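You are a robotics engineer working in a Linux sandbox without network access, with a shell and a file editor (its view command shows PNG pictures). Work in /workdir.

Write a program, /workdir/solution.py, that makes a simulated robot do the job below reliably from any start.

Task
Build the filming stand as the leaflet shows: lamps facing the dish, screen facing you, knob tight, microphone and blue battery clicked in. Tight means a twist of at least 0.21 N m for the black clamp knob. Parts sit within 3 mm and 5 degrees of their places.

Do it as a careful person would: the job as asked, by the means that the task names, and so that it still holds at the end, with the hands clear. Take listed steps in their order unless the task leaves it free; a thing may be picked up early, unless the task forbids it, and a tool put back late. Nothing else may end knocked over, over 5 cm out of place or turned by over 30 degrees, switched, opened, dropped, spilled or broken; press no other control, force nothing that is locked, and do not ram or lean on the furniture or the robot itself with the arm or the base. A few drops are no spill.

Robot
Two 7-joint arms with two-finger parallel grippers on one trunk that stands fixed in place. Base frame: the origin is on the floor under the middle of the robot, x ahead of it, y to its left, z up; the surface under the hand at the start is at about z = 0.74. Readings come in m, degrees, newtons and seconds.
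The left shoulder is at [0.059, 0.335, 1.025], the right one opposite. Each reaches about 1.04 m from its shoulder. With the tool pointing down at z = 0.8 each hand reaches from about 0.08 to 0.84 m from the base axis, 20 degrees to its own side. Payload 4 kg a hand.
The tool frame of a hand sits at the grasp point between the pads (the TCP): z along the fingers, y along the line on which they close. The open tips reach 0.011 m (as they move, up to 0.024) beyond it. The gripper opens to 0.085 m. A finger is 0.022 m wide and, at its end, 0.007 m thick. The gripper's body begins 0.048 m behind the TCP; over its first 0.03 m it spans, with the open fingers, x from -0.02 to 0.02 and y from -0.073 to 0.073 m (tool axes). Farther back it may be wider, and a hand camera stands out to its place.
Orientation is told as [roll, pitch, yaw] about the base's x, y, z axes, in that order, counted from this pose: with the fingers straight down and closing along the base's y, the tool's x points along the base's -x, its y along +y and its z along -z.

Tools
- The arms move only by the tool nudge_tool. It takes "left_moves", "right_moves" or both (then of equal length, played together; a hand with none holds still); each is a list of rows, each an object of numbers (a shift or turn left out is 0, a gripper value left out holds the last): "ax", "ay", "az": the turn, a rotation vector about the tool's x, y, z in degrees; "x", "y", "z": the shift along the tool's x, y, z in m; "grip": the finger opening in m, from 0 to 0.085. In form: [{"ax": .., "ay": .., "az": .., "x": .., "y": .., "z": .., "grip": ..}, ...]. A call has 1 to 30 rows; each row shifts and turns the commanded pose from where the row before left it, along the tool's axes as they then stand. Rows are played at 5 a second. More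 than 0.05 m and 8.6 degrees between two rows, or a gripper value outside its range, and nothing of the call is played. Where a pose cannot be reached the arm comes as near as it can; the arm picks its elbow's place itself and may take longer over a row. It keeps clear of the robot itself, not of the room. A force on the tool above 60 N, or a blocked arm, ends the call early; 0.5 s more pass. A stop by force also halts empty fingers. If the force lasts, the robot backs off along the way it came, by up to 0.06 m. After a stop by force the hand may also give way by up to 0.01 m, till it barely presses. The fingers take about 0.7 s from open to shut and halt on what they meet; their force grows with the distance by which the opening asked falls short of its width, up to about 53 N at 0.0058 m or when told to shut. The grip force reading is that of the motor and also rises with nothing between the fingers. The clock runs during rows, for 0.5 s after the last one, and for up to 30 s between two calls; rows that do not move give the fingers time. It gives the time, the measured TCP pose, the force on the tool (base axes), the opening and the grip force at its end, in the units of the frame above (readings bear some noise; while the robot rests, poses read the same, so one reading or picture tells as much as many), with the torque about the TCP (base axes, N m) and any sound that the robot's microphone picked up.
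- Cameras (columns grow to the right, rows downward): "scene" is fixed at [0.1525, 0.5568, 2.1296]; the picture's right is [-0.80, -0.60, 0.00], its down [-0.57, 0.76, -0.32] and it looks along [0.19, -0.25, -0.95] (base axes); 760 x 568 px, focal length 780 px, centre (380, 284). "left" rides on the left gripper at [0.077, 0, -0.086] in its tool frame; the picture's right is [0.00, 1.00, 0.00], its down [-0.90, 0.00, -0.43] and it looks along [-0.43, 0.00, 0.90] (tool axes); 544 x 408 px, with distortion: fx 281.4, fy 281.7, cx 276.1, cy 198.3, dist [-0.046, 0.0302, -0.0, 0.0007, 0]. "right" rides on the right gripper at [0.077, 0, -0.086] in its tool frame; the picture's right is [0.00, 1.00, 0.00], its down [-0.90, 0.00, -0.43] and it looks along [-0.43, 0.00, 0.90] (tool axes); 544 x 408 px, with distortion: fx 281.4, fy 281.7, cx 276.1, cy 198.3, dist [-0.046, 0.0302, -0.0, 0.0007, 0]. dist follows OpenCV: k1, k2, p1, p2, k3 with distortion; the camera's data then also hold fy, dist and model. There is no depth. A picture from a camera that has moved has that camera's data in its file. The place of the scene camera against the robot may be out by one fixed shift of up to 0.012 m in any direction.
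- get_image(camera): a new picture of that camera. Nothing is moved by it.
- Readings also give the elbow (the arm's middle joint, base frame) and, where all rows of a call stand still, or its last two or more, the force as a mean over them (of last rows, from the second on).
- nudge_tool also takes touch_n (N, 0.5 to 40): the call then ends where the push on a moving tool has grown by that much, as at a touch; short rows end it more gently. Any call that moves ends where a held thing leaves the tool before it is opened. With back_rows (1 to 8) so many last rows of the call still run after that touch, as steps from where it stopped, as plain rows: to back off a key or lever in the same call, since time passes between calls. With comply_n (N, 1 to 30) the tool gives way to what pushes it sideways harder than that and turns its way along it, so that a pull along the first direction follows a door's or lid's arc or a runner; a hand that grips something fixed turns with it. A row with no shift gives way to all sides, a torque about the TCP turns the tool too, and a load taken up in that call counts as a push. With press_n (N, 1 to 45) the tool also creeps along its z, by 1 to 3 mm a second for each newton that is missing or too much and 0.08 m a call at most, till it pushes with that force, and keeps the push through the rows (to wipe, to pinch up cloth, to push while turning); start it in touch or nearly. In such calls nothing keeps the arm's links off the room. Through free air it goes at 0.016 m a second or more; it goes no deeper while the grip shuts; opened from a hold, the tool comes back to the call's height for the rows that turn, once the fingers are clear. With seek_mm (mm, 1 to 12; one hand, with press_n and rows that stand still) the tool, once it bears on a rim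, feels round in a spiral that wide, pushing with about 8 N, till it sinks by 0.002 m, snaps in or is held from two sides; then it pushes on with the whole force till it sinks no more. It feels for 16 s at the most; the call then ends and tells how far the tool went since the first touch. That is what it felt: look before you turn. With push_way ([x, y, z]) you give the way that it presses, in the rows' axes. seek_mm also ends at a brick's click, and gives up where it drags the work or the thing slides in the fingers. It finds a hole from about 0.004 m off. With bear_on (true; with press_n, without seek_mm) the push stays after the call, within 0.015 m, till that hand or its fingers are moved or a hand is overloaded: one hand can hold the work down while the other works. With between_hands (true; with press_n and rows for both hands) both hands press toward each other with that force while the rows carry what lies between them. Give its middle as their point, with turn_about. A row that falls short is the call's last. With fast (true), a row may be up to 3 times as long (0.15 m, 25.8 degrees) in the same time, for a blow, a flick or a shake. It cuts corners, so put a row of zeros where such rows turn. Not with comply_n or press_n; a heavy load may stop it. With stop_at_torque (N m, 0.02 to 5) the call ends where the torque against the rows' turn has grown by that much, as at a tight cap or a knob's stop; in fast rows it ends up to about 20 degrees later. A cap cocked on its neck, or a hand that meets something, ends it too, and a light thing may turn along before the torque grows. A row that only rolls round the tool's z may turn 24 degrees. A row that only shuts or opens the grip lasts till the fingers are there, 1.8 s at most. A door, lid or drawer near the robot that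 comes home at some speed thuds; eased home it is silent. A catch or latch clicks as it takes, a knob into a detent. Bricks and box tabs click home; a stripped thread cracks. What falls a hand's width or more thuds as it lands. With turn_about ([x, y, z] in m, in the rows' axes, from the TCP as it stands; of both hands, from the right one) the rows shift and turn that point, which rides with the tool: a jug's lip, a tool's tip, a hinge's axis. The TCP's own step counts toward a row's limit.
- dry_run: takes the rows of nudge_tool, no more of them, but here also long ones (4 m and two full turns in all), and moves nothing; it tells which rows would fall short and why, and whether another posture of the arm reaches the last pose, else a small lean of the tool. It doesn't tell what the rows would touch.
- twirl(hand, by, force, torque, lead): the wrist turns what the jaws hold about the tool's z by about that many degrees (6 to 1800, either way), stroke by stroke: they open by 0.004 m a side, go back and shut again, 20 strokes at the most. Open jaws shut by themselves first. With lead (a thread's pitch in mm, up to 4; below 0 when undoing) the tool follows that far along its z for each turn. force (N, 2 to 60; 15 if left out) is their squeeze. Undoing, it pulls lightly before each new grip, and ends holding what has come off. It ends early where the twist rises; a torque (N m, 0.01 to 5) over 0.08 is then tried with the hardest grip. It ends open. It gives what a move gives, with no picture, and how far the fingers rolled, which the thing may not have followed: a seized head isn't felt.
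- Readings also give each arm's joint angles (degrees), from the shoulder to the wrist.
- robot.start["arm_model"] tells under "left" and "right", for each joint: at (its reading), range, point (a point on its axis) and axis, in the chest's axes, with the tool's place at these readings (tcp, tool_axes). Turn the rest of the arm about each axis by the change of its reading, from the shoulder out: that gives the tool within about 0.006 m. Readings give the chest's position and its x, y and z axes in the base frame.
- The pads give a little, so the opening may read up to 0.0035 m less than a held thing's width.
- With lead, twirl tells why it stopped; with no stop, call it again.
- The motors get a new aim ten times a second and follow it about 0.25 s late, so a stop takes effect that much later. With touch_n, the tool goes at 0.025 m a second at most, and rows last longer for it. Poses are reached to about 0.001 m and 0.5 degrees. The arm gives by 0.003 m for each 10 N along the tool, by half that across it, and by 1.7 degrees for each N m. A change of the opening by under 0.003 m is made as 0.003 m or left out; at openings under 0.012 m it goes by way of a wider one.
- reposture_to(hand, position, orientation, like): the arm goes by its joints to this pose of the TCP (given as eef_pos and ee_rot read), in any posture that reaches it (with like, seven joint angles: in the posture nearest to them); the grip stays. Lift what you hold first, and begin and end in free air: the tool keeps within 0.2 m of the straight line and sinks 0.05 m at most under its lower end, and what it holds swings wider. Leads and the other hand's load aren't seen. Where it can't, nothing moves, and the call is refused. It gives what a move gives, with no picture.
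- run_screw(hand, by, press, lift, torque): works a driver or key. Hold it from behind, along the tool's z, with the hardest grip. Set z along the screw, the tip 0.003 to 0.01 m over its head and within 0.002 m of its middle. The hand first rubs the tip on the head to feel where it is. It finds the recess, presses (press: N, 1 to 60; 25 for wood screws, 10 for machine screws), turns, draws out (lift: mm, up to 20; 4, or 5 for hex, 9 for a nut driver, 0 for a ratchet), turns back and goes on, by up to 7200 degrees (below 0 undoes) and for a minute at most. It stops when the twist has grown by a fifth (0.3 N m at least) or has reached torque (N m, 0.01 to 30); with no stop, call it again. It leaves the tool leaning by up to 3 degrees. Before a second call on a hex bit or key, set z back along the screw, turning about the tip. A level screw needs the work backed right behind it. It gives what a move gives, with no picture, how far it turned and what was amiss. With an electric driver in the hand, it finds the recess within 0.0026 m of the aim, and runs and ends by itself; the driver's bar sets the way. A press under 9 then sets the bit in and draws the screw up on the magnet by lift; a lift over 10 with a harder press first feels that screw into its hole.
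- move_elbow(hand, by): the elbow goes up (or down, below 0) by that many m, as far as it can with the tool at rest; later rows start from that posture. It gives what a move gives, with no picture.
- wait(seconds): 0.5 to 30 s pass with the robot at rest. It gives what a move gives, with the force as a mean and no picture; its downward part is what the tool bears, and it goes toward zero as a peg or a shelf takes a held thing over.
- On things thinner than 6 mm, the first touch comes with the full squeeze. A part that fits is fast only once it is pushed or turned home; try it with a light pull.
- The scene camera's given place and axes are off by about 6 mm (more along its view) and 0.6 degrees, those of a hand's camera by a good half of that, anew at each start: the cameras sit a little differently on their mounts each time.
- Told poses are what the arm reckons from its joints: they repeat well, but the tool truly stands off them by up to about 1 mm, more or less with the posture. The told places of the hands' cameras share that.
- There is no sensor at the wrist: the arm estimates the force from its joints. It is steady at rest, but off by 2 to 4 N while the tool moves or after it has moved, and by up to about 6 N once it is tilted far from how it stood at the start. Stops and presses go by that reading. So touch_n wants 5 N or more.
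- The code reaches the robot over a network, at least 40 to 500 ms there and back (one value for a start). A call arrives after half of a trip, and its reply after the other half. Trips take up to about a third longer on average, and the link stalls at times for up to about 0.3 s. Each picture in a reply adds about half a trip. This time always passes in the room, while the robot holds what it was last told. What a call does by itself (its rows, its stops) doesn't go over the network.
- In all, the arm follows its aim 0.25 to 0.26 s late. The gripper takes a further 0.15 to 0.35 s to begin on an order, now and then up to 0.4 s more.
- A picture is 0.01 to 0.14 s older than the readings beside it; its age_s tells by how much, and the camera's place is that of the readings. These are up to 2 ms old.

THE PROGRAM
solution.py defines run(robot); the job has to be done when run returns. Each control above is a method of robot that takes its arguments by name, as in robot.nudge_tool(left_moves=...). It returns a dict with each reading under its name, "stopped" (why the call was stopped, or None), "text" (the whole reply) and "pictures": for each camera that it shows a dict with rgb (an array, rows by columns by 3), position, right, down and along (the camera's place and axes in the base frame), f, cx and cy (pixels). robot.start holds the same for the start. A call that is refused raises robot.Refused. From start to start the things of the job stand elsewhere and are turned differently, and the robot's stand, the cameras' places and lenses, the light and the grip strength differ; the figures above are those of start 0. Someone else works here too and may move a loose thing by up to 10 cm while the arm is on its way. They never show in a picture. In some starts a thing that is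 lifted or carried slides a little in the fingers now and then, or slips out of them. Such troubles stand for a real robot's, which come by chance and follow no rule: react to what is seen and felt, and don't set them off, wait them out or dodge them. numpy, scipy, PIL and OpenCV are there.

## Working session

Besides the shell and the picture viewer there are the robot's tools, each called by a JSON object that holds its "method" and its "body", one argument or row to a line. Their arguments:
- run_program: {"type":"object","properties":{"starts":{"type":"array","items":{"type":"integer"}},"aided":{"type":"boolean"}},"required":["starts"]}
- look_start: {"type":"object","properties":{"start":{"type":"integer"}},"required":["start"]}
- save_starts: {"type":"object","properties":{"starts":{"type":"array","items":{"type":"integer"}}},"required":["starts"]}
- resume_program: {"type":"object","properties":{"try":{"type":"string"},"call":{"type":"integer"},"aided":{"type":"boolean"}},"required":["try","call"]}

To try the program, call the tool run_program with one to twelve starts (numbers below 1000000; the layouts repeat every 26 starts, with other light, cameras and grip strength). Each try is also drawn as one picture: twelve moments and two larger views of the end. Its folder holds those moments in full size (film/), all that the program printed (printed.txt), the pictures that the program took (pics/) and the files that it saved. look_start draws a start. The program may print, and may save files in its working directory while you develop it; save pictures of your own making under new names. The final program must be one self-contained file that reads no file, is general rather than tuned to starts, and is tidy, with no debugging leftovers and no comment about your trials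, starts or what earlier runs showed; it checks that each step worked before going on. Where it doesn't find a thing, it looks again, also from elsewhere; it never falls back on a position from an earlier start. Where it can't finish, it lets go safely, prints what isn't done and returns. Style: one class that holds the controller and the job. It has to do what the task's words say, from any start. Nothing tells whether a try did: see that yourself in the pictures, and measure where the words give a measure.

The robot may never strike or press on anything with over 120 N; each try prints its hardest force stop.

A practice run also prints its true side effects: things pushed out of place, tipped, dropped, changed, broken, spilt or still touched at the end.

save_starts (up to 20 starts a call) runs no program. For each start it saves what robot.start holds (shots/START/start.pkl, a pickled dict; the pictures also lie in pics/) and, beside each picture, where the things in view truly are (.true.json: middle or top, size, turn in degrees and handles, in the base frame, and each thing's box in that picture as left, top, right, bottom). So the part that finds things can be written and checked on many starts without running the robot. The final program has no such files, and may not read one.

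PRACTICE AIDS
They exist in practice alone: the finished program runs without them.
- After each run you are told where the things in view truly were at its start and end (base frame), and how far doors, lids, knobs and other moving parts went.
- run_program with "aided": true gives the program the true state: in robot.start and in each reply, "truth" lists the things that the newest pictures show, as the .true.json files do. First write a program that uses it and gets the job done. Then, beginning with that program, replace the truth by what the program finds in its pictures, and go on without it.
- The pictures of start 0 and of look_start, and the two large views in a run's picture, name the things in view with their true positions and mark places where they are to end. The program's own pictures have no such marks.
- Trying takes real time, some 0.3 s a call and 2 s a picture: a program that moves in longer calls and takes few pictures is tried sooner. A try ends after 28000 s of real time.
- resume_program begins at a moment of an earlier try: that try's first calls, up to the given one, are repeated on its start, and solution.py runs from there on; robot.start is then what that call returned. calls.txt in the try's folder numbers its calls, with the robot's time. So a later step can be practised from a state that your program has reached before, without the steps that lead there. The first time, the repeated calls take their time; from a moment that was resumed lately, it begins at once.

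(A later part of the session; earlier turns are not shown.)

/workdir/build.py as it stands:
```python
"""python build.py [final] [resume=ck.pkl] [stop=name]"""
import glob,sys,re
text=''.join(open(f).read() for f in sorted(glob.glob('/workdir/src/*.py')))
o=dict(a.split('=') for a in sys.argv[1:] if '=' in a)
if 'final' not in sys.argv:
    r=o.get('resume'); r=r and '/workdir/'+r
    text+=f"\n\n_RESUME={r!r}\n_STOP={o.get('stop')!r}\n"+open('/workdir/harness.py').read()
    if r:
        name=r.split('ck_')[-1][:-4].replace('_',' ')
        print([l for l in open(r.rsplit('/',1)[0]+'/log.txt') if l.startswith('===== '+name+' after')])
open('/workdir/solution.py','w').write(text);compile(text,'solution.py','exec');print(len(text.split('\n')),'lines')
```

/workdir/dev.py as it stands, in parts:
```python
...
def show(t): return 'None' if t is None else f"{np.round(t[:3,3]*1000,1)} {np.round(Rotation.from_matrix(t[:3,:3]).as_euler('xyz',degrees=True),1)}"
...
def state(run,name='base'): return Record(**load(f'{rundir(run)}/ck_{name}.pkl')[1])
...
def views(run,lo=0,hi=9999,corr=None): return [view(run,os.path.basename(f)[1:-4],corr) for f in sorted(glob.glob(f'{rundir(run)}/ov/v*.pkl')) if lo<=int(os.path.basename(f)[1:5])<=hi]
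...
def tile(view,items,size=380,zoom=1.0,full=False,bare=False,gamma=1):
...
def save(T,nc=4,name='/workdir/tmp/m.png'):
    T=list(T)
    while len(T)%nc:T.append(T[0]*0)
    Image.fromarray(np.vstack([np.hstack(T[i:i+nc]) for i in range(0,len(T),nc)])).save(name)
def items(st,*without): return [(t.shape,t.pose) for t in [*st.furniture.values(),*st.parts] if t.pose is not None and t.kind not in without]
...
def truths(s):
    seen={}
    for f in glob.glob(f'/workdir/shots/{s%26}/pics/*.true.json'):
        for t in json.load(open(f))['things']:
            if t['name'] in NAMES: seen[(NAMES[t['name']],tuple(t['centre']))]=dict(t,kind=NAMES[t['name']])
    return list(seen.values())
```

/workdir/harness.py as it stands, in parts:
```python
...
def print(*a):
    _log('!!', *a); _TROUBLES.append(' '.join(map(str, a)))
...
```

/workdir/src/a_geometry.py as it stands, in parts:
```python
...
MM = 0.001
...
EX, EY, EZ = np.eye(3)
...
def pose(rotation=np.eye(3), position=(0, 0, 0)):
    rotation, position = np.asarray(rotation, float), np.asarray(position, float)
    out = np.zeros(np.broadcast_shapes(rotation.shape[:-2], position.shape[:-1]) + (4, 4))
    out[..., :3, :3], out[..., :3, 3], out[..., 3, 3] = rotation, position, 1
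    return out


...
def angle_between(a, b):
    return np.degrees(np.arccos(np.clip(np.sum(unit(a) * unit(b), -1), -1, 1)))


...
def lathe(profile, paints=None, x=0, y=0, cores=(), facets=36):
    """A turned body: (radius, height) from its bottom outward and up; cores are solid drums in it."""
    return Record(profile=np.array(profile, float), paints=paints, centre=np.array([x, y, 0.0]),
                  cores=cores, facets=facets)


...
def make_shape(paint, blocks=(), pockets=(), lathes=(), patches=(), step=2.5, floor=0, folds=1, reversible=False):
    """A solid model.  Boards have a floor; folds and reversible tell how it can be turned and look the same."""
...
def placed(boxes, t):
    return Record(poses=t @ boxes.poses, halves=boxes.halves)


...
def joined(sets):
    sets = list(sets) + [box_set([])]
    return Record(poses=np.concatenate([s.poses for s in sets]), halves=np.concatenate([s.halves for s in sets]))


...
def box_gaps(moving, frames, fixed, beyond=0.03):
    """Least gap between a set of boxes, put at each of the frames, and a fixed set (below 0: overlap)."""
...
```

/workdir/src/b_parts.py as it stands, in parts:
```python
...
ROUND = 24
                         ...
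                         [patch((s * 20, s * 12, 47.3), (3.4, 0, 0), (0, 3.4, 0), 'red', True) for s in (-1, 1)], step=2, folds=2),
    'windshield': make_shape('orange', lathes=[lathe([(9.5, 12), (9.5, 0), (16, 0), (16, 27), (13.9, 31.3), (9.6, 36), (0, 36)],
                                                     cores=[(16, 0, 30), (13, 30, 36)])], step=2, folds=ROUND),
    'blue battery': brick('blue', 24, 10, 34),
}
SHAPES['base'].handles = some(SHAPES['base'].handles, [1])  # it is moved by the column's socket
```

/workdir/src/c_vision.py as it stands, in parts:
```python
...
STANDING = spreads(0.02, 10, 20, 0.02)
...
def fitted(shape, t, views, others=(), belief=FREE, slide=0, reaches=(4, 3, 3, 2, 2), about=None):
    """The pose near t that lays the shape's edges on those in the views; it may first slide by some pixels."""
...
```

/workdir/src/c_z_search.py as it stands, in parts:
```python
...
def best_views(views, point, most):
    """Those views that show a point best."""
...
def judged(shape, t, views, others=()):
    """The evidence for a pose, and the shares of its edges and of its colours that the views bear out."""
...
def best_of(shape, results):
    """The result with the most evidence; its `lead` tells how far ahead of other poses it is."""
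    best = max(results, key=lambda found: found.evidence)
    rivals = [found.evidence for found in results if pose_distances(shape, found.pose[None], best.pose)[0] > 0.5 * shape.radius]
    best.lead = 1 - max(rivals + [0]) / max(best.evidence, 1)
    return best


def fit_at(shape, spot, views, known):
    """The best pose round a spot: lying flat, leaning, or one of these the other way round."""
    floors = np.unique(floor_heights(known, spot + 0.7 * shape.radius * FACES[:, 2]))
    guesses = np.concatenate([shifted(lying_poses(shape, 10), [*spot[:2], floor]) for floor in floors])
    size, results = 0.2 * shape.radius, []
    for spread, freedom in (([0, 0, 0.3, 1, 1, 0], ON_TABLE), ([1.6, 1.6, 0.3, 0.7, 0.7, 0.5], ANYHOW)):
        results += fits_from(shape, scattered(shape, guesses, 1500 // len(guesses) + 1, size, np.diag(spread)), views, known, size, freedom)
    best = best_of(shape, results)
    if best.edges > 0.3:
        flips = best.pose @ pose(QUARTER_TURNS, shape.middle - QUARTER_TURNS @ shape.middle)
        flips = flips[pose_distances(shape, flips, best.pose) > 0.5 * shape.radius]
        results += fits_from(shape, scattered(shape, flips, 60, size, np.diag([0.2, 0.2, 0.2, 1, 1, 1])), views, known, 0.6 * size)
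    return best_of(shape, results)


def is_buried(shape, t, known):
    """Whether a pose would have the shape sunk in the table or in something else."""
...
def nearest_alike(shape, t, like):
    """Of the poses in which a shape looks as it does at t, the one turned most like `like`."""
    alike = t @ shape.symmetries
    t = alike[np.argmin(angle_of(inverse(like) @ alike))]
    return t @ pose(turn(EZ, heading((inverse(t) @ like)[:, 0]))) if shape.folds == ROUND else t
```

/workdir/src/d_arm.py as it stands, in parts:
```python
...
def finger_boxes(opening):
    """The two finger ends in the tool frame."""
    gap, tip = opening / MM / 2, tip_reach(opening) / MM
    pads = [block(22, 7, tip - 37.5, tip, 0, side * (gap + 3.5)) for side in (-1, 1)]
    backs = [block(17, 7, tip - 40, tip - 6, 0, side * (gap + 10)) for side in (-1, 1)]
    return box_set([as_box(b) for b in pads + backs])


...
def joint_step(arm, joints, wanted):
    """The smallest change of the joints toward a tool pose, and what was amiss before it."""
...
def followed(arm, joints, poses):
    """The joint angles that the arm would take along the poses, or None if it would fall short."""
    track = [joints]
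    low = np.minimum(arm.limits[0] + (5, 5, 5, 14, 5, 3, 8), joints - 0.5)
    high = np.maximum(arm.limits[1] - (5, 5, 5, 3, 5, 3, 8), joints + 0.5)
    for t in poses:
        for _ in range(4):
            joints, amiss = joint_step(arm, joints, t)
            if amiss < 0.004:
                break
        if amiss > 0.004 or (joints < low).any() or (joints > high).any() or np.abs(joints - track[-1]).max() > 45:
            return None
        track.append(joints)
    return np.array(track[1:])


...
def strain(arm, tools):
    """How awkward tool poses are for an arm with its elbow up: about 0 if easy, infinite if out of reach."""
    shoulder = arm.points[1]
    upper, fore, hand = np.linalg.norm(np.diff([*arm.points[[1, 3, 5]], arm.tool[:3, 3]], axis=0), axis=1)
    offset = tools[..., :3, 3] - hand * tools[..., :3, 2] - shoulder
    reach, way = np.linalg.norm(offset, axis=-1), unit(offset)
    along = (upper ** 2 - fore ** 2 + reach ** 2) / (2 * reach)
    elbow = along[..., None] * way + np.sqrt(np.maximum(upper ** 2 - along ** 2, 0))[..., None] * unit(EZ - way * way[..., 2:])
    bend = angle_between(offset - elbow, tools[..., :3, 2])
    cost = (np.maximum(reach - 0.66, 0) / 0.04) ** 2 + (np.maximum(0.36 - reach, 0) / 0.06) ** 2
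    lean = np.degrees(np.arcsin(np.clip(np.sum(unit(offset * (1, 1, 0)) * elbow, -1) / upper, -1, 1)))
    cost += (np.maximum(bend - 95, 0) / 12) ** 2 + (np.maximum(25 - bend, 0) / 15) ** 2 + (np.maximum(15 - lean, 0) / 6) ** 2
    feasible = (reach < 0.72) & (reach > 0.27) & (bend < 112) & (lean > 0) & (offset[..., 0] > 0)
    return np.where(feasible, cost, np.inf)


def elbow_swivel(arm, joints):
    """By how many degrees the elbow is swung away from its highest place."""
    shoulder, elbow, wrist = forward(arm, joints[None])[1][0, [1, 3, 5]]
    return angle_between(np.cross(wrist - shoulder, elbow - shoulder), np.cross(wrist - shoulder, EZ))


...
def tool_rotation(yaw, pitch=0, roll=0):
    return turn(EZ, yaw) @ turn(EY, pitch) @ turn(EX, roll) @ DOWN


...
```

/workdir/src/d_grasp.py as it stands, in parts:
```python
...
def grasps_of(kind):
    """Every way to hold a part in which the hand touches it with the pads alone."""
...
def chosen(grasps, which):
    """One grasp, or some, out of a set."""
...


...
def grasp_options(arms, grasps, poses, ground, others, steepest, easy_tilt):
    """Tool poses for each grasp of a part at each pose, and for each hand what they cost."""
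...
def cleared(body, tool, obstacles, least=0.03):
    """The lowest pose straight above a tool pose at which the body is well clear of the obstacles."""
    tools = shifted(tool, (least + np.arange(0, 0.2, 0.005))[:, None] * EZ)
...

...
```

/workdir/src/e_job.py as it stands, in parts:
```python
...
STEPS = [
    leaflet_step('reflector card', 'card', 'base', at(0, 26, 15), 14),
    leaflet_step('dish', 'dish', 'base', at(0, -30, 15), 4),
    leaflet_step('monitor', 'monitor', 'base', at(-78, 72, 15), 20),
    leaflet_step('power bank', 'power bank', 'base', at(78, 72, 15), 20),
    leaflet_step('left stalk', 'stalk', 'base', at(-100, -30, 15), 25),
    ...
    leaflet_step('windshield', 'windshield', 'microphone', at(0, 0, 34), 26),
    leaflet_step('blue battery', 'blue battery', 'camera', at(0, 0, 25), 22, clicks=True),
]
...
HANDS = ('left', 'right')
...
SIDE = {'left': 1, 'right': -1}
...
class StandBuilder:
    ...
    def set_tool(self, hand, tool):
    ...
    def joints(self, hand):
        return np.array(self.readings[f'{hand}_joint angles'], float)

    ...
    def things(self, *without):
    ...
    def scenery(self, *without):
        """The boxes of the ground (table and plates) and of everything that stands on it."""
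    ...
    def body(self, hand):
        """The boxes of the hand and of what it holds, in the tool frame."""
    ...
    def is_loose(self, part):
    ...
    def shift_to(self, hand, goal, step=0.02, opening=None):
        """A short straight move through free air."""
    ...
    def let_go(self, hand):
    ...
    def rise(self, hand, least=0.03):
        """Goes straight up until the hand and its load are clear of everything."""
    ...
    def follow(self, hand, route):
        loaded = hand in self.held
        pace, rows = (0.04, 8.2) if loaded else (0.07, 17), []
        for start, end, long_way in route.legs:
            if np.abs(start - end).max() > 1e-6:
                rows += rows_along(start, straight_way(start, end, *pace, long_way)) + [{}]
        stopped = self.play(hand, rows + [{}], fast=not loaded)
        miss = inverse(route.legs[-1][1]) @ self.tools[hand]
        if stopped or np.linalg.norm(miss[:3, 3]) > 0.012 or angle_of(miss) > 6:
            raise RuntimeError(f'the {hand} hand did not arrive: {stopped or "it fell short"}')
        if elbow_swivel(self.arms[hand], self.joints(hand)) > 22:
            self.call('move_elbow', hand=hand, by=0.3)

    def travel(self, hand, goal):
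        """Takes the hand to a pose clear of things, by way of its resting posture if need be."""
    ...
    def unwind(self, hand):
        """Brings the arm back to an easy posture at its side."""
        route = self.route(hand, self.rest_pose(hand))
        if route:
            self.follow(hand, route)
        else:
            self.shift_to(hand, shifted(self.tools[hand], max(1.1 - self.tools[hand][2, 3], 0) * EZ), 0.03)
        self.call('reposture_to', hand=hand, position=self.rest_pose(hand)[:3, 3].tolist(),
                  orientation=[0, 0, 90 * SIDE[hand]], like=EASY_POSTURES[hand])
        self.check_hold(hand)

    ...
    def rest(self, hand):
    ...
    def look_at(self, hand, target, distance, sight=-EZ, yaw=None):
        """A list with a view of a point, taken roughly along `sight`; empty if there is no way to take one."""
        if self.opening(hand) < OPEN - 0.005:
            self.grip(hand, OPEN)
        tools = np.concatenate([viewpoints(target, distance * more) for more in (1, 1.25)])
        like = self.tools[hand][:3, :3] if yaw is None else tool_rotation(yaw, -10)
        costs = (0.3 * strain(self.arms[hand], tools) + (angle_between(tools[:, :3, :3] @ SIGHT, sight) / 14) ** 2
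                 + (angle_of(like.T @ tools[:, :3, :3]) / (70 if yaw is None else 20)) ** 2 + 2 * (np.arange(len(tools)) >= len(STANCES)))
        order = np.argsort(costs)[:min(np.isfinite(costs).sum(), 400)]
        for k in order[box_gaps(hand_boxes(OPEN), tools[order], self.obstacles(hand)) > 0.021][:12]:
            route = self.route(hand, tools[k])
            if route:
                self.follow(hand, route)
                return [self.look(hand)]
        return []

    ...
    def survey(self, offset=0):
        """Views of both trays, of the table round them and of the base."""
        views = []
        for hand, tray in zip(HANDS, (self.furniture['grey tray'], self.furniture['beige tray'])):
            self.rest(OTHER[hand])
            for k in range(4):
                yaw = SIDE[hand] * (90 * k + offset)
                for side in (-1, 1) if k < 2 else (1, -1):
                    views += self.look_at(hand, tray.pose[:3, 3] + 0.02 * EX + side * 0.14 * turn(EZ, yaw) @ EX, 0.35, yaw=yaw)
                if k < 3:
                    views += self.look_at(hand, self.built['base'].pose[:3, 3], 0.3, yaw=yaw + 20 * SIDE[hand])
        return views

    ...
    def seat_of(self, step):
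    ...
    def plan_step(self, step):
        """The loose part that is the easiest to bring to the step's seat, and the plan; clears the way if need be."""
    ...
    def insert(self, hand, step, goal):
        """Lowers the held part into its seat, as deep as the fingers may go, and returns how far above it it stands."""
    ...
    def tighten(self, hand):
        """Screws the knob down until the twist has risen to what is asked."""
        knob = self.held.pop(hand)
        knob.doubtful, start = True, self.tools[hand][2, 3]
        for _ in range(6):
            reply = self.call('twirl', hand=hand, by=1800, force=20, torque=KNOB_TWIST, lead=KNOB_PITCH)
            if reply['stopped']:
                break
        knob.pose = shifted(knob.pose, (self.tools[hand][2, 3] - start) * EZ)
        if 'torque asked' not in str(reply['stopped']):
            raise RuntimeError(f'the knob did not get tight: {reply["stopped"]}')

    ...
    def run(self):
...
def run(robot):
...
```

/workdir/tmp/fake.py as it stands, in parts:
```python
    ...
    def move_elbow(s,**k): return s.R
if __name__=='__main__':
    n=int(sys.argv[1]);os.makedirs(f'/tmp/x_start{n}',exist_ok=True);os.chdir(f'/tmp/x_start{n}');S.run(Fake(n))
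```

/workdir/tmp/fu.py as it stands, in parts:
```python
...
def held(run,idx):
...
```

View /workdir/tmp/m.png

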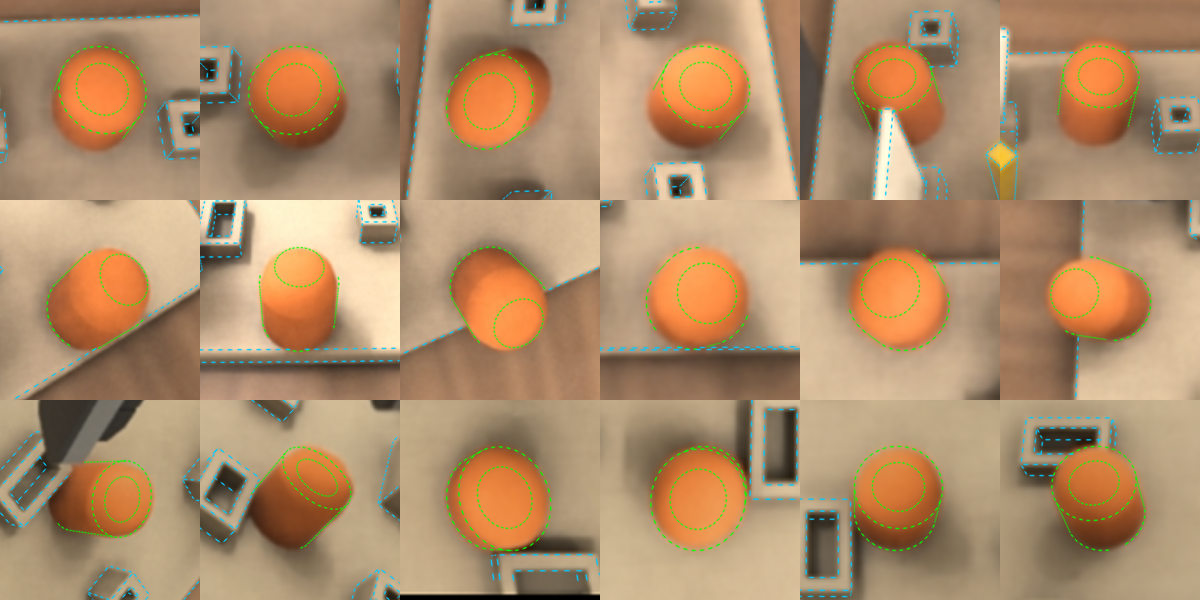

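```bash
cd /workdir && cat > tmp/a1.py <<'E'
from dev import *
D=[]
for r,s in(('014_start31',31),('014_start33',33),('014_start34',34),('014_start30',30),('013_start26',26)):
    st=state(r);V=views(r,corr=st.corrections);K=items(st,'windshield')
    c=np.array([t['centre'] for t in truths(s) if t['kind']=='windshield'][0]);D.append((pose(position=c-(0,0,.018)),best_views(V,c,8),K))
def ws(R,z0,top,R2=None):
    R2=R2 or R;a=np.radians([20,40,60,78]);prof=[(9.5,12),(9.5,0),(R,0),(R,z0)]+[(R2*np.cos(x),z0+(top-z0)*np.sin(x)) for x in a]+[(0,top)]
    return make_shape('orange',lathes=[lathe(prof,cores=[(R,0,z0+3),(12,z0+3,top-3)])],step=2,folds=ROUND)
for R,z0,top in[(16,20,36),(16,23,36),(16,26,36),(16,28,36),(16,26,37),(16,26,38),(16,24,38),(15.5,26,36),(16.5,26,36)]:
    sh=ws(R,z0,top);e=[judged(sh,fitted(sh,t,V,K,STANDING),V,K).edges for t,V,K in D];print(R,z0,top,np.array(e),np.mean(e).round(3))
sh=ws(16,26,36)
save([tile(v,[(sh,fitted(sh,t,V,K,STANDING))],300,0.9) for t,V,K in(D[1],D[3]) for v in V[:4]],4)
E
python tmp/a1.py
```

```text
16 20 36 [0.72 0.64 0.72 0.69 0.78] 0.711
16 23 36 [0.77 0.75 0.76 0.75 0.8 ] 0.766
16 26 36 [0.77 0.77 0.78 0.76 0.76] 0.766
16 28 36 [0.72 0.58 0.7  0.64 0.69] 0.665
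16 26 37 [0.76 0.73 0.75 0.73 0.74] 0.74
16 26 38 [0.74 0.69 0.74 0.69 0.73] 0.716
16 24 38 [0.78 0.79 0.78 0.78 0.79] 0.784
15.5 26 36 [0.77 0.72 0.75 0.69 0.76] 0.741
16.5 26 36 [0.61 0.56 0.6  0.52 0.6 ] 0.578
```

View /workdir/tmp/m.png

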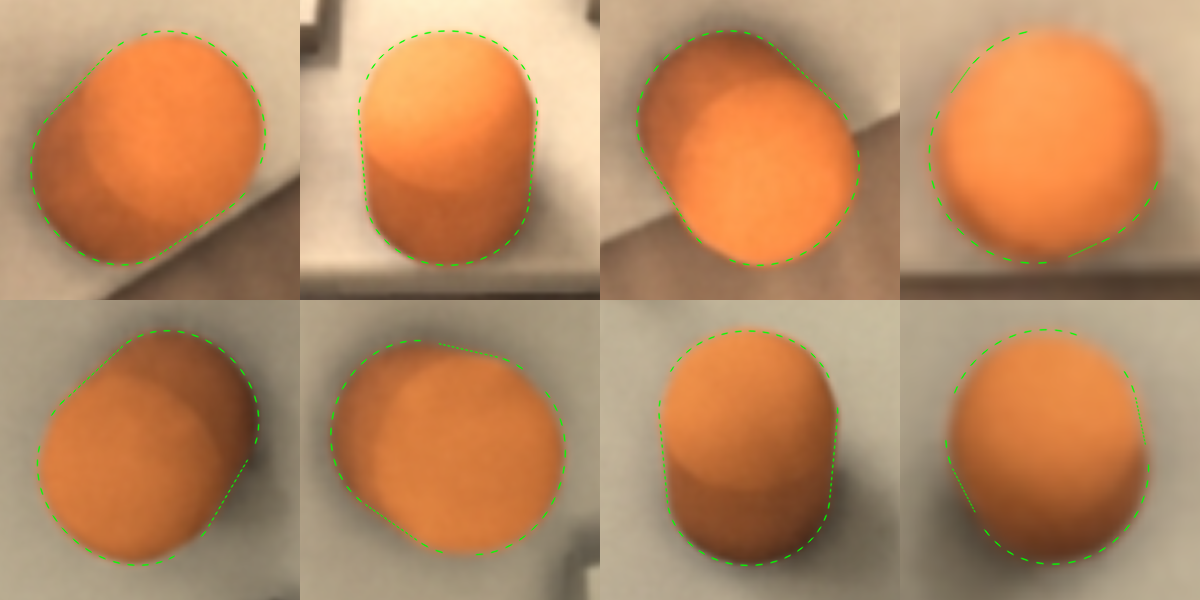

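```bash
cd /workdir && python - <<'E'
p='/workdir/src/b_parts.py';s=open(p).read()
a=s.index("    'windshield'");b=s.index("    'blue battery'")
s=s[:a]+"""    'windshield': make_shape('orange', lathes=[lathe(
        [(9.5, 12), (9.5, 0), (16, 0), (16, 24.5), (15, 28.6), (12.2, 32.3), (8, 35), (3.3, 36.3), (0, 36.5)],
        cores=[(16, 0, 26), (12.5, 26, 32), (7, 32, 35.5)])], step=2, folds=ROUND),
"""+s[b:]
open(p,'w').write(s)
p='/workdir/src/c_z_search.py';s=open(p).read()
s=s.replace("""    return best_of(shape, results)


def is_buried""","""    return best_of(shape, [found for found in results if not is_buried(shape, found.pose, known)] or results)


def is_buried""")
open(p,'w').write(s)
p='/workdir/src/d_arm.py';s=open(p).read()
s=s.replace("""    cost += (np.maximum(bend - 95, 0) / 12) ** 2 + (np.maximum(25 - bend, 0) / 15) ** 2 + (np.maximum(15 - lean, 0) / 6) ** 2
""","""    forearm = ((offset - elbow)[..., None, :] @ tools[..., :3, :2])[..., 0, :]
    roll = np.abs(np.degrees(np.arctan2(forearm[..., 1], forearm[..., 0])))
    cost += (np.maximum(bend - 95, 0) / 12) ** 2 + (np.maximum(32 - bend, 0) / 12) ** 2
    cost += (np.maximum(15 - lean, 0) / 6) ** 2 + (np.maximum(roll - 152, 0) / 14) ** 2
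""")
s=s.replace("(5, 5, 5, 14, 5, 3, 8)","(5, 5, 5, 14, 5, 3, 5)").replace("(5, 5, 5, 3, 5, 3, 8)","(5, 5, 5, 3, 5, 3, 5)")
open(p,'w').write(s)
p='/workdir/src/e_job.py';s=open(p).read()
s=s.replace("costs = (0.3 * strain(self.arms[hand], tools)","costs = (0.7 * strain(self.arms[hand], tools)")
s=s.replace("yaw = SIDE[hand] * (90 * k + offset)","yaw = SIDE[hand] * (25 + 85 * k + offset)")
s=s.replace("elbow_swivel(self.arms[hand], self.joints(hand)) > 22","elbow_swivel(self.arms[hand], self.joints(hand)) > 28")
open(p,'w').write(s)
E
cat > tmp/sim.py <<'E'
"""kinematic dry run of the job from survey checkpoints: python tmp/sim.py run..."""
from dev import *
import traceback
def stub(shape,t,*a,**k): return Record(pose=t,edges=.7,colours=.8,due=900,evidence=500,moved=0,lead=1)
refitted=stub
class Dry(StandBuilder):
    def __init__(s,st): vars(s).update(vars(st));s.want=0;s.clock=0;s.notes=[];s.calls=0
    def call(s,control,**k):
        s.calls+=1;s.readings['stopped']=None;s.readings['heard']='click'
        if control=='twirl': s.readings['stopped']='torque asked';s.readings[k['hand']+'_width']=.047
        if control=='reposture_to':
            h=k['hand'];T=pose(tool_rotation(k['orientation'][2]),k['position']);q=np.array(k['like'],float)
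            for _ in range(20): q,_=joint_step(s.arms[h],q,T)
            s.readings[h+'_joint angles']=q;s.set_tool(h,T);s.notes.append('REPOSTURE');s.clock+=8
        if control=='move_elbow':
            h=k['hand'];q=s.joints(h);T=s.tools[h]
            for _ in range(30):
                q=q-np.array([0,0,np.clip(q[2],-3,3),0,0,0,0])
                for _ in range(2): q,_=joint_step(s.arms[h],q,T)
            s.readings[h+'_joint angles']=q;s.clock+=2
        for h in HANDS:
            rows=k.get(h+'_moves',[]);T=s.tools[h];q=s.joints(h);s.clock+=len(rows)*.2+.4
            for w in rows:
                T=T@pose(Rotation.from_rotvec(np.radians([w.get(a,0) for a in('ax','ay','az')])).as_matrix(),[w.get(a,0) for a in'xyz'])
                for _ in range(3): q,e=joint_step(s.arms[h],q,T)
                if e>.004 or (q<s.arms[h].limits[0]).any() or (q>s.arms[h].limits[1]).any(): s.notes.append('SHORT')
                if 'grip' in w: s.readings[h+'_width']=max(w['grip'],s.want)
            s.readings[h+'_joint angles']=q;s.set_tool(h,T)
        return s.readings
    def close_on(s,hand,part,grasp):
        s.want=grasp.width;super().close_on(hand,part,grasp);s.want=0
    def look(s,hand): return None
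    def see_seated(s,hand,part,step):
        part.pose=nearest_alike(part.shape,s.seat_of(step),part.pose);return 0
    def find_base_again(s): s.built['base'].doubtful=False
    def find_again(s,part):
        if part.pose is None: raise RuntimeError('missing')
        part.doubtful=False
    def put_down(s,hand,goal):
        part=s.held[hand];s.travel(hand,cleared(s.body(hand),goal@part.grasp.pose,joined(s.scenery(part))));s.shift_to(hand,goal@part.grasp.pose);s.let_go(hand);s.rise(hand,.05);s.notes.append('aside '+part.kind)
    def fetch(s,part,plan):
        g=plan.second or plan.grasp;tilt=lambda t:int(angle_between(t[:3,2],-EZ))
        s.notes.append(f"{plan.hand[0]}{'>' if plan.second else ''} c{plan.cost:.0f} t{tilt(plan.start@plan.grasp.pose)}/{tilt(plan.goal@g.pose)}{' EDGE' if g.edgewise else ''}");return super().fetch(part,plan)
    def persist(s,name,action,kind=None):
        t=time.time();s.notes=[]
        try: super().persist(name,action,kind)
        finally: s.out.append(f"{name}[{time.time()-t:.0f}s {' '.join(dict.fromkeys(s.notes))}]")
if __name__=='__main__':
  for r in sys.argv[1:]:
    b=Dry(state(r));b.find_everything=lambda:None;b.out=[];print('==',r)
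    for p in b.parts:
        if p.pose is None:
            c=[t['centre'] for t in truths(int(r.split('start')[-1])) if t['kind']==p.kind][0];p.pose=pose(position=np.array(c)-p.shape.middle);p.doubtful=False
    try: b.run()
    except Exception: print(traceback.format_exc()[-900:])
    print(' '.join(b.out),f'clock {b.clock:.0f} calls {b.calls}',flush=True)
E
timeout 550 python tmp/sim.py 013_start26
```

```text
== 013_start26
             ~~~~~~~~~~~~~^^^^^^^^^^^
  File "/workdir/src/e_job.py", line 548, in fetch
    self.take(plan.hand, part, plan.grasp)
    ~~~~~~~~~^^^^^^^^^^^^^^^^^^^^^^^^^^^^^
  File "/workdir/src/e_job.py", line 507, in take
    found = refitted(part.shape, part.pose, [view], self.known(part), belief, 0.003, freedom)
  File "/workdir/src/c_z_search.py", line 325, in refitted
    near = judged(shape, fitted(shape, t, views, known, belief, 3, about=about), views, known)
                         ~~~~~~^^^^^^^^^^^^^^^^^^^^^^^^^^^^^^^^^^^^^^^^^^^^^^^^
  File "/workdir/src/c_vision.py", line 209, in fitted
    seen = [visible_edges(view, shape, t, others) for view in views]
            ~~~~~~~~~~~~~^^^^^^^^^^^^^^^^^^^^^^^^
  File "/workdir/src/c_vision.py", line 114, in visible_edges
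    eye = view.camera[:3, 3]
          ^^^^^^^^^^^
AttributeError: 'NoneType' object has no attribute 'camera'

base[0s ] reflector card[1s l c0 t2/0] clock 5 calls 2
```

```bash
cd /workdir && sed -i 's/^refitted=stub/import dev;dev.refitted=stub/' tmp/sim.py && timeout 550 python tmp/sim.py 013_start26
```

```text
== 013_start26
The filming stand is built.
base[0s ] reflector card[1s l c0 t2/0] dish[0s l c1 t15/14] monitor[1s l c0 t0/0] power bank[1s l c0 t0/0] left stalk[1s l c0 t0/0] right stalk[1s l c0 t0/0] left lamp[1s l c0 t0/0] right lamp[0s l c0 t0/0] left diffuser[1s l c1 t4/0] right diffuser[0s r c1 t0/0] left lamp battery[1s l c2 t1/0] right lamp battery[0s r c1 t0/0] column[1s l c0 t0/0] boom[2s l c1 t0/0] knob[1s l c1 t0/0] microphone[1s r> c6 t0/0] camera[1s r c2 t17/15] windshield[1s r c3 t29/30] blue battery[2s r> c7 t3/0 REPOSTURE] clock 564 calls 287
```

```bash
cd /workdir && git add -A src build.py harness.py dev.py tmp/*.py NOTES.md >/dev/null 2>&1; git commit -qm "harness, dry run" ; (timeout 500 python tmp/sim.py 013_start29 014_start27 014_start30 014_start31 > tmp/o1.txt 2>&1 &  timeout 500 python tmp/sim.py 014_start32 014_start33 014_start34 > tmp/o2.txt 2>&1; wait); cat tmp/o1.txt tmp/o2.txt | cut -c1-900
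```

```text
== 013_start29
)
         ~~~~~^^
  File "/workdir/src/e_job.py", line 847, in run
    self.build()
    ~~~~~~~~~~^^
  File "/workdir/src/e_job.py", line 840, in build
    self.persist('base', self.place_base)
    ~~~~~~~~~~~~^^^^^^^^^^^^^^^^^^^^^^^^^
  File "/workdir/tmp/sim.py", line 46, in persist
    try: super().persist(name,action,kind)
         ~~~~~~~~~~~~~~~^^^^^^^^^^^^^^^^^^
  File "/workdir/src/e_job.py", line 833, in persist
    return action()
  File "/workdir/src/e_job.py", line 601, in place_base
    hand, grasp, way, blocking = self.plan_base(target, amiss)
                                 ~~~~~~~~~~~~~~^^^^^^^^^^^^^^^
  File "/workdir/src/e_job.py", line 623, in plan_base
    swings = [amiss] + [amiss - 360 * np.sign(amiss)] * (abs(amiss) > 150)
                       ~~~~~~~~~~~~~~~~~~~~~~~~~~~~~~~^~~~~~~~~~~~~~~~~~~~
TypeError: can't multiply sequence by non-int of type 'numpy.bool'

base[1s ] clock 0 calls 0
== 014_start27
)
         ~~~~~^^
  File "/workdir/src/e_job.py", line 847, in run
    self.build()
    ~~~~~~~~~~^^
  File "/workdir/src/e_job.py", line 840, in build
    self.persist('base', self.place_base)
    ~~~~~~~~~~~~^^^^^^^^^^^^^^^^^^^^^^^^^
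  File "/workdir/tmp/sim.py", line 46, in persist
    try: super().persist(name,action,kind)
         ~~~~~~~~~~~~~~~^^^^^^^^^^^^^^^^^^
  File "/workdir/src/e_job.py", line 833, in persist
    return action()
  File "/workdir/src/e_job.py", line 601, in place_base
    hand, grasp, way, blocking = self.plan_base(target, amiss)
                                 ~~~~~~~~~~~~~~^^^^^^^^^^^^^^^
  File "/workdir/src/e_job.py", line 623, in plan_base
    swings = [amiss] + [amiss - 360 * np.sign(amiss)] * (abs(amiss) > 150)
                       ~~~~~~~~~~~~~~~~~~~~~~~~~~~~~~~^~~~~~~~~~~~~~~~~~~~
TypeError: can't multiply sequence by non-int of type 'numpy.bool'

base[0s ] clock 0 calls 0
== 014_start30
)
         ~~~~~^^
  File "/workdir/src/e_job.py", line 847, in run
    self.build()
    ~~~~~~~~~~^^
  File "/workdir/src/e_job.py", line 840, in build
    self.persist('base', self.place_base)
    ~~~~~~~~~~~~^^^^^^^^^^^^^^^^^^^^^^^^^
  File "/workdir/tmp/sim.py", line 46, in persist
    try: super().persist(name,action,kind)
         ~~~~~~~~~~~~~~~^^^^^^^^^^^^^^^^^^
  File "/workdir/src/e_job.py", line 833, in persist
    return action()
  File "/workdir/src/e_job.py", line 601, in place_base
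    hand, grasp, way, blocking = self.plan_base(target, amiss)
                                 ~~~~~~~~~~~~~~^^^^^^^^^^^^^^^
  File "/workdir/src/e_job.py", line 623, in plan_base
    swings = [amiss] + [amiss - 360 * np.sign(amiss)] * (abs(amiss) > 150)
                       ~~~~~~~~~~~~~~~~~~~~~~~~~~~~~~~^~~~~~~~~~~~~~~~~~~~
TypeError: can't multiply sequence by non-int of type 'numpy.bool'

base[0s ] clock 0 calls 0
== 014_start31
The filming stand is built.
base[0s ] reflector card[1s l c0 t0/0] dish[0s l c1 t0/0] monitor[1s l c0 t1/0] power bank[1s l c1 t0/0] left stalk[1s l c0 t0/0] right stalk[0s l c0 t5/0] left lamp[1s l c0 t0/0] right lamp[0s r c0 t0/0] left diffuser[1s l c2 t14/15] right diffuser[0s r c1 t0/0] left lamp battery[2s r c2 t14/14] right lamp battery[1s r> c6 t14/0] column[1s l c0 t0/0] boom[2s l c1 t15/15] knob[0s l c2 t1/0] microphone[1s r> c8 t15/0] camera[1s r c4 t43/30] windshield[1s r c1 t14/14] blue battery[1s r c6 t46/30] clock 575 calls 290
== 014_start32
)
         ~~~~~^^
  File "/workdir/src/e_job.py", line 847, in run
    self.build()
    ~~~~~~~~~~^^
  File "/workdir/src/e_job.py", line 840, in build
    self.persist('base', self.place_base)
    ~~~~~~~~~~~~^^^^^^^^^^^^^^^^^^^^^^^^^
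  File "/workdir/tmp/sim.py", line 46, in persist
    try: super().persist(name,action,kind)
         ~~~~~~~~~~~~~~~^^^^^^^^^^^^^^^^^^
  File "/workdir/src/e_job.py", line 833, in persist
    return action()
  File "/workdir/src/e_job.py", line 601, in place_base
    hand, grasp, way, blocking = self.plan_base(target, amiss)
                                 ~~~~~~~~~~~~~~^^^^^^^^^^^^^^^
  File "/workdir/src/e_job.py", line 623, in plan_base
    swings = [amiss] + [amiss - 360 * np.sign(amiss)] * (abs(amiss) > 150)
                       ~~~~~~~~~~~~~~~~~~~~~~~~~~~~~~~^~~~~~~~~~~~~~~~~~~~
TypeError: can't multiply sequence by non-int of type 'numpy.bool'

base[1s ] clock 0 calls 0
== 014_start33
)
         ~~~~~^^
  File "/workdir/src/e_job.py", line 847, in run
    self.build()
    ~~~~~~~~~~^^
  File "/workdir/src/e_job.py", line 840, in build
    self.persist('base', self.place_base)
    ~~~~~~~~~~~~^^^^^^^^^^^^^^^^^^^^^^^^^
  File "/workdir/tmp/sim.py", line 46, in persist
    try: super().persist(name,action,kind)
         ~~~~~~~~~~~~~~~^^^^^^^^^^^^^^^^^^
  File "/workdir/src/e_job.py", line 833, in persist
    return action()
  File "/workdir/src/e_job.py", line 601, in place_base
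    hand, grasp, way, blocking = self.plan_base(target, amiss)
                                 ~~~~~~~~~~~~~~^^^^^^^^^^^^^^^
  File "/workdir/src/e_job.py", line 623, in plan_base
    swings = [amiss] + [amiss - 360 * np.sign(amiss)] * (abs(amiss) > 150)
                       ~~~~~~~~~~~~~~~~~~~~~~~~~~~~~~~^~~~~~~~~~~~~~~~~~~~
TypeError: can't multiply sequence by non-int of type 'numpy.bool'

base[0s ] clock 0 calls 0
== 014_start34
knob: there is no way to take a knob to its place
knob: there is no way to take a knob to its place
knob: there is no way to take a knob to its place
knob: there is no way to take a knob to its place
knob: there is no way to take a knob to its place
knob: there is no way to take a knob to its place
gave up on the knob
Not done: knob, microphone, camera, windshield, blue battery
base[0s ] reflector card[1s l c0 t0/0] dish[0s l c1 t0/0] monitor[1s l c0 t0/0] power bank[1s l c1 t15/14] left stalk[1s l c0 t0/0] right stalk[0s l c0 t0/0] left lamp[1s r c0 t0/0] right lamp[0s r c5 t44/45] left diffuser[1s r c1 t0/0] right diffuser[0s r c1 t4/0] left lamp battery[1s r c1 t0/0] right lamp battery[1s r> c7 t0/0] column[1s l c1 t15/14] boom[2s l c1 t14/15] knob[4s ] clock 387 calls 196bash: git: command not found
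```

```bash
cd /workdir && sed -i 's/swings = \[amiss\] + \[amiss - 360 \* np.sign(amiss)\] \* (abs(amiss) > 150)/swings = [amiss, amiss - 360 * np.sign(amiss)] if abs(amiss) > 150 else [amiss]/' src/e_job.py && sed -i 's/\[-900:\]/[-400:]/' tmp/sim.py; (timeout 500 python tmp/sim.py 013_start29 014_start27 014_start30 > tmp/o1.txt 2>&1 &  timeout 500 python tmp/sim.py 014_start32 014_start33 > tmp/o2.txt 2>&1; wait); cat tmp/o1.txt tmp/o2.txt | uniq | cut -c1-900; grep -A3 -E 'find_in knob' runs/014_start34/log.txt | cut -c1-150; python -c "
from dev import *
st=state('014_start34');print([show(p.pose) for p in st.parts if p.kind=='knob'])"
```

```text
== 013_start29
The filming stand is built.
base[1s ] reflector card[1s l c0 t0/0] dish[0s l c1 t0/0] monitor[1s l c0 t0/0] power bank[1s l c2 t15/15] left stalk[1s l c1 t16/14] right stalk[0s l c1 t15/14] left lamp[1s l c1 t0/0] right lamp[0s r c1 t7/14] left diffuser[1s r c3 t15/14] right diffuser[0s r c2 t0/0] left lamp battery[1s l c2 t0/0] right lamp battery[0s r c2 t15/14] column[1s l c1 t15/14] boom[2s l c1 t0/0] knob[0s l c1 t3/0] microphone[1s r c6 t45/44] camera[2s r> c6 t0/0] windshield[1s r> c8 t19/14] blue battery[2s r> c7 t1/0] clock 614 calls 303
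== 014_start27
blue battery: there is no way to take a blue battery to its place
gave up on the blue battery
Not done: blue battery
base[1s r c3 t10/14 aside yellow battery] reflector card[0s l c0 t1/0] dish[0s l c1 t14/14] monitor[0s l c0 t0/0] power bank[1s l> c5 t0/0] left stalk[1s l c0 t0/0] right stalk[1s l c0 t0/0] left lamp[0s l c1 t0/0] right lamp[0s r c1 t14/14] left diffuser[0s r c2 t0/0] right diffuser[0s r c1 t7/0] left lamp battery[1s r c2 t1/0] right lamp battery[1s r> c7 t14/0] column[0s l c0 t0/0] boom[0s l c1 t0/0] knob[0s l c1 t12/0] microphone[1s r c5 t45/44] camera[0s r c1 t0/0] windshield[1s r c1 t4/14] blue battery[1s ] clock 575 calls 287
== 014_start30
The filming stand is built.
base[0s ] reflector card[0s l c0 t0/0] dish[0s l c1 t14/14] monitor[0s l c0 t0/0] power bank[0s l c0 t0/0] left stalk[1s l c0 t0/0] right stalk[0s l c0 t0/0] left lamp[0s r c0 t20/0] right lamp[0s r c0 t0/0] left diffuser[0s r c1 t1/0] right diffuser[0s r c1 t1/0] left lamp battery[0s r c1 t0/0] right lamp battery[0s r c2 t0/0] column[0s l c0 t0/0] boom[0s l c1 t0/0] knob[0s l c2 t0/0] microphone[1s r> c6 t0/14] camera[0s r c1 t0/0] windshield[1s r c1 t0/0] blue battery[1s r> c7 t3/0] clock 566 calls 291
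== 014_start32
blue battery: there is no way to take a blue battery to its place
gave up on the blue battery
Not done: blue battery
base[1s ] reflector card[1s l c0 t1/0] dish[0s l c1 t0/0] monitor[1s l c0 t0/0] power bank[1s l c2 t15/14] left stalk[1s l c1 t15/14] right stalk[0s l c1 t14/14] left lamp[1s r c0 t0/0] right lamp[0s r c0 t0/0] left diffuser[1s r c2 t0/0] right diffuser[0s r c2 t0/0] left lamp battery[1s r c2 t1/0] right lamp battery[0s r c2 t0/0] column[1s l c1 t14/14] boom[2s l c1 t0/0] knob[0s l c1 t1/0] microphone[2s r> c7 t11/15] camera[1s r c1 t0/0] windshield[1s r c1 t14/14] blue battery[2s ] clock 544 calls 270
== 014_start33
blue battery: there is no way to take a blue battery to its place
gave up on the blue battery
Not done: blue battery
base[0s ] reflector card[0s l c0 t0/0] dish[0s l c1 t0/0] monitor[0s l c0 t1/0] power bank[0s l c1 t15/14] left stalk[1s l c1 t15/14] right stalk[0s l c1 t15/14] left lamp[0s r c0 t0/0] right lamp[0s r c0 t0/0] left diffuser[1s r c1 t0/0] right diffuser[0s r c2 t1/0] left lamp battery[0s r c2 t16/14] right lamp battery[0s r c2 t15/14] column[0s l c1 t15/14] boom[0s l c0 t0/0] knob[0s l c1 t0/0] microphone[1s r> c14 t15/60] camera[0s r c1 t0/0] windshield[0s r c1 t14/14] blue battery[2s ] clock 540 calls 270
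 > find_in knob@None [28] [ 0.38 -0.69] [0.91 0.62]
 < find_in cpu=11.4 found([438.1 381.3 750.5][-2.1 -0.5 10.5] due=965 e=0.79 c=0.55 lead=0.23)
 > find_in power bank@None [28] [ 0.38 -0.69] [0.91 0.62]
 < find_in cpu=1.6 found([750.7 260.3 738.8][-0.6  0.1 93.5] due=1575 e=0.79 c=0.81 lead=0.57)
['[438.  381.4 750. ] [-0.1  0.1 -2. ]']
```

```bash
cd /workdir && cat > tmp/why.py <<'E'
"""python tmp/why.py run step : why is a plan hard (earlier steps are set in place)"""
import sys;sys.path.insert(0,'/workdir/tmp')
from sim import *
def prepared(r,name):
    b=Dry(state(r));b.out=[]
    b.persist('base',b.place_base)
    for step in STEPS:
        if step.name==name: break
        p=[p for p in b.parts if p.kind==step.kind and b.is_loose(p)][0];p.pose=b.seat_of(step);b.built[step.name]=p
    for h in HANDS: b.rest(h)
    return b,step
if __name__=='__main__':
    b,step=prepared(sys.argv[1],sys.argv[2])
    go=dev.grasp_options
    def go2(*a):
        o=go(*a);print(' options',{h:(int(np.isfinite(c.min(1)).sum()),round(c.min(),1)) for h,c in o.costs.items()});return o
    dev.grasp_options=go2
    pp=dev.passing_pairs
    def pp2(*a):
        o=pp(*a);print(' pairs',[round(x[0],1) for x in o]);return o
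    dev.passing_pairs=pp2
    mp=dev.meeting_poses
    def mp2(*a):
        o=mp(*a);print(' meetings',len(o),end=' ');return o
    dev.meeting_poses=mp2
    cg=b.can_go
    def cg2(h,*a):
        o=cg(h,*a);print(h[0]+str(len(a[2]))+'+-'[not o],end=' ');return o
    b.can_go=cg2
    print([show(p.pose) for p in b.parts if p.kind==step.kind],show(b.seat_of(step)))
    try: print(b.plan_step(step)[1].cost)
    except RuntimeError as e: print(e)
E
python tmp/why.py 014_start34 knob | cut -c1-500 | head -8; for s in 27 32 33; do python tmp/why.py 014_start$s 'blue battery' | cut -c1-500 | head -8; done
```

```text
['[438.  381.4 750. ] [-0.1  0.1 -2. ]'] [636.3 -26.4 933. ] [ -0.   -0.  -95.4]
 options {'left': (140, np.float64(0.1)), 'right': (78, np.float64(7.6))}
 options {'left': (246, np.float64(0.3)), 'right': (258, np.float64(0.3))}
 pairs []
 pairs []
 options {'left': (140, np.float64(0.1)), 'right': (78, np.float64(7.6))}
 options {'left': (246, np.float64(0.3)), 'right': (258, np.float64(0.3))}
 pairs []
['[ 306.3 -391.7  744.2] [89.5 -0.2 51.9]'] [403.2  83.4 927.2] [  0.   0. -90.]
 options {'left': (2, np.float64(10.5)), 'right': (18, np.float64(0.4))}
 options {'left': (1592, np.float64(0.0)), 'right': (1592, np.float64(0.0))}
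 pairs []
 pairs []
there is no way to take a blue battery to its place
['[ 723.1 -388.8  754.9] [89.8 -1.1 67.4]'] [522.1  29.8 927.2] [  0.   0. -90.]
 options {'left': (0, np.float64(inf)), 'right': (53, np.float64(0.1))}
 options {'left': (1592, np.float64(0.0)), 'right': (1592, np.float64(0.0))}
 pairs []
 pairs []
there is no way to take a blue battery to its place
['[ 441.7 -403.1  749.2] [ 89.5  25.3 156.3]'] [517.   24.5 927.2] [  0.   0. -90.]
 options {'left': (26, np.float64(8.7)), 'right': (44, np.float64(0.0))}
 options {'left': (1592, np.float64(0.0)), 'right': (1592, np.float64(0.0))}
 pairs []
 pairs []
there is no way to take a blue battery to its place
```

```bash
cd /workdir && cat > tmp/a2.py <<'E'
import sys;sys.path.insert(0,'/workdir/tmp')
from why import *
b,step=prepared('014_start32','blue battery')
def pp(grasps,first,second):
    a=np.argsort(first)[:np.isfinite(first).sum()]
    for k in a: print(show(grasps.pose[k]),grasps.width[k],first[k].round(1))
    return []
dev.passing_pairs=pp
p=[p for p in b.parts if p.kind=='blue battery'][0]
print([(q.kind,box_gaps(q.shape.hull,q.pose,placed(p.shape.hull,p.pose),.08).round(3)) for q in b.things(p) if box_gaps(q.shape.hull,q.pose,placed(p.shape.hull,p.pose),.08)<.08])
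try: b.plan_step(step)
except RuntimeError: pass
E
python tmp/a2.py | awk 'NR<2 || NR%2==0' | head -30
```

```text
[('beige tray', array([-0.]))]
[ 0.  19.9 17. ] [90.  0. -0.] 0.034 1.3
[ 5.  19.9 17. ] [90.  0. -0.] 0.034 1.5
[ 0.  22.2 17. ] [90.  0. -0.] 0.034 1.6
[-5.  22.2 17. ] [90.  0. -0.] 0.034 1.8
[ 0.  22.2 17. ] [ -90.    0. -180.] 0.034 1.9
[ 4.5 21.7 17. ] [90.  0. 15.] 0.034 2.0
[ 5.  22.2 17. ] [ -90.    0. -180.] 0.034 2.2
[ 4.5 21.7 17. ] [ -90.    0. -165.] 0.034 2.3
[-11.3  22.8  17. ] [90.  0. 15.] 0.034 2.6
[-10.   22.2  17. ] [90.  0. -0.] 0.034 2.6
[-1.2 23.8 17. ] [ -90.    0. -165.] 0.034 2.8
[-11.3  22.8  17. ] [ -90.    0. -165.] 0.034 2.9
[ 3.9 23.9 17. ] [90.  0. 15.] 0.034 3.0
[-6.5 24.1 17. ] [ -90.    0. -165.] 0.034 3.1
[10.  22.2 17. ] [ -90.    0. -180.] 0.034 3.2
[-7.3 22.7 17. ] [90.  0. 30.] 0.034 3.3
[ 0.6 21.6 17. ] [-90.  -0. 165.] 0.034 3.4
[-4.5 21.7 17. ] [ 90.   0. -15.] 0.034 3.5
[-7.3 22.7 17. ] [ -90.   -0. -150.] 0.034 3.6
[-6.3 20.5 17. ] [90.  0. 45.] 0.034 3.9
[-6.3 20.5 17. ] [ -90.   -0. -135.] 0.034 4.1
[ 1.2 23.8 17. ] [-90.  -0. 165.] 0.034 4.4
[-3.9 23.9 17. ] [ 90.   0. -15.] 0.034 4.5
[-13.9  20.9  17. ] [ -90.   -0. -135.] 0.034 4.6
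[-11.2  18.   17. ] [90.  0. 60.] 0.034 4.8
[ 6.5 24.1 17. ] [-90.  -0. 165.] 0.034 4.8
[16.1 21.5 17. ] [-90.  -0. 165.] 0.034 5.5
```

```bash
cd /workdir && cat > tmp/a2.py <<'E'
import sys;sys.path.insert(0,'/workdir/tmp')
from why import *
b,step=prepared('014_start34','knob')
p=[p for p in b.parts if p.kind=='knob'][0];G=grasps_of('knob');u=(G.pose[:, 2, 2] < -0.999) & (np.abs(G.pose[:, 0, 3]) < MM)
print([(show(t),round(c,1)) for t,c in zip(G.pose[u],G.cost[u])])
gr,ot=b.scenery(p)
for T in (p.pose,b.seat_of(step)):
    o=grasp_options(b.arms,chosen(G,u),T@p.shape.symmetries,gr,ot,62,28);print({h:c.min(1) for h,c in o.costs.items()})
    print([box_gaps(finger_boxes(.04),T@g,ot) for g in G.pose[u]])
print(show(b.built['base'].pose))
E
python tmp/a2.py
```

```text
[('[-0.   0.  37.9] [180.   0. 180.]', np.float64(2.5)), ('[-0.   0.  37.9] [180.   0.   0.]', np.float64(2.5)), ('[-0.   0.  35.6] [180.   0. 180.]', np.float64(1.8)), ('[-0.   0.  35.6] [180.   0.   0.]', np.float64(1.8)), ('[-0.   0.  33.6] [180.   0. 180.]', np.float64(1.4)), ('[-0.   0.  33.6] [180.   0.   0.]', np.float64(1.4)), ('[-0.   0.  30.9] [180.   0. 180.]', np.float64(1.0)), ('[-0.   0.  30.9] [180.   0.   0.]', np.float64(1.0)), ('[-0.   0.  27.9] [180.   0. 180.]', np.float64(0.9)), ('[-0.   0.  27.9] [180.   0.   0.]', np.float64(0.9)), ('[-0.   0.  23.9] [180.   0. 180.]', np.float64(0.9)), ('[-0.   0.  23.9] [180.   0.   0.]', np.float64(0.9))]
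{'left': array([0.11, 0.11, 0.13, 0.13, 0.15, 0.15, 0.18, 0.18, 0.22, 0.22,  inf,  inf]), 'right': array([inf, inf, inf, inf, inf, inf, inf, inf, inf, inf, inf, inf])}
[array([0.03]), array([0.03]), array([0.03]), array([0.03]), array([0.03]), array([0.03]), array([0.03]), array([0.03]), array([0.03]), array([0.03]), array([0.03]), array([0.03])]
{'left': array([inf, inf, inf, inf, inf, inf, inf, inf, inf, inf, inf, inf]), 'right': array([1.23, 1.23, 1.19, 1.19, 1.15, 1.15, 1.1 , 1.1 , 1.28, 1.28, 2.35, 2.35])}
[array([0.02]), array([0.02]), array([0.01]), array([0.01]), array([0.01]), array([0.01]), array([0.01]), array([0.01]), array([0.01]), array([0.01]), array([0.]), array([0.])]
[566.5 -19.9 740.1] [ -0.   -0.  -95.4]
```

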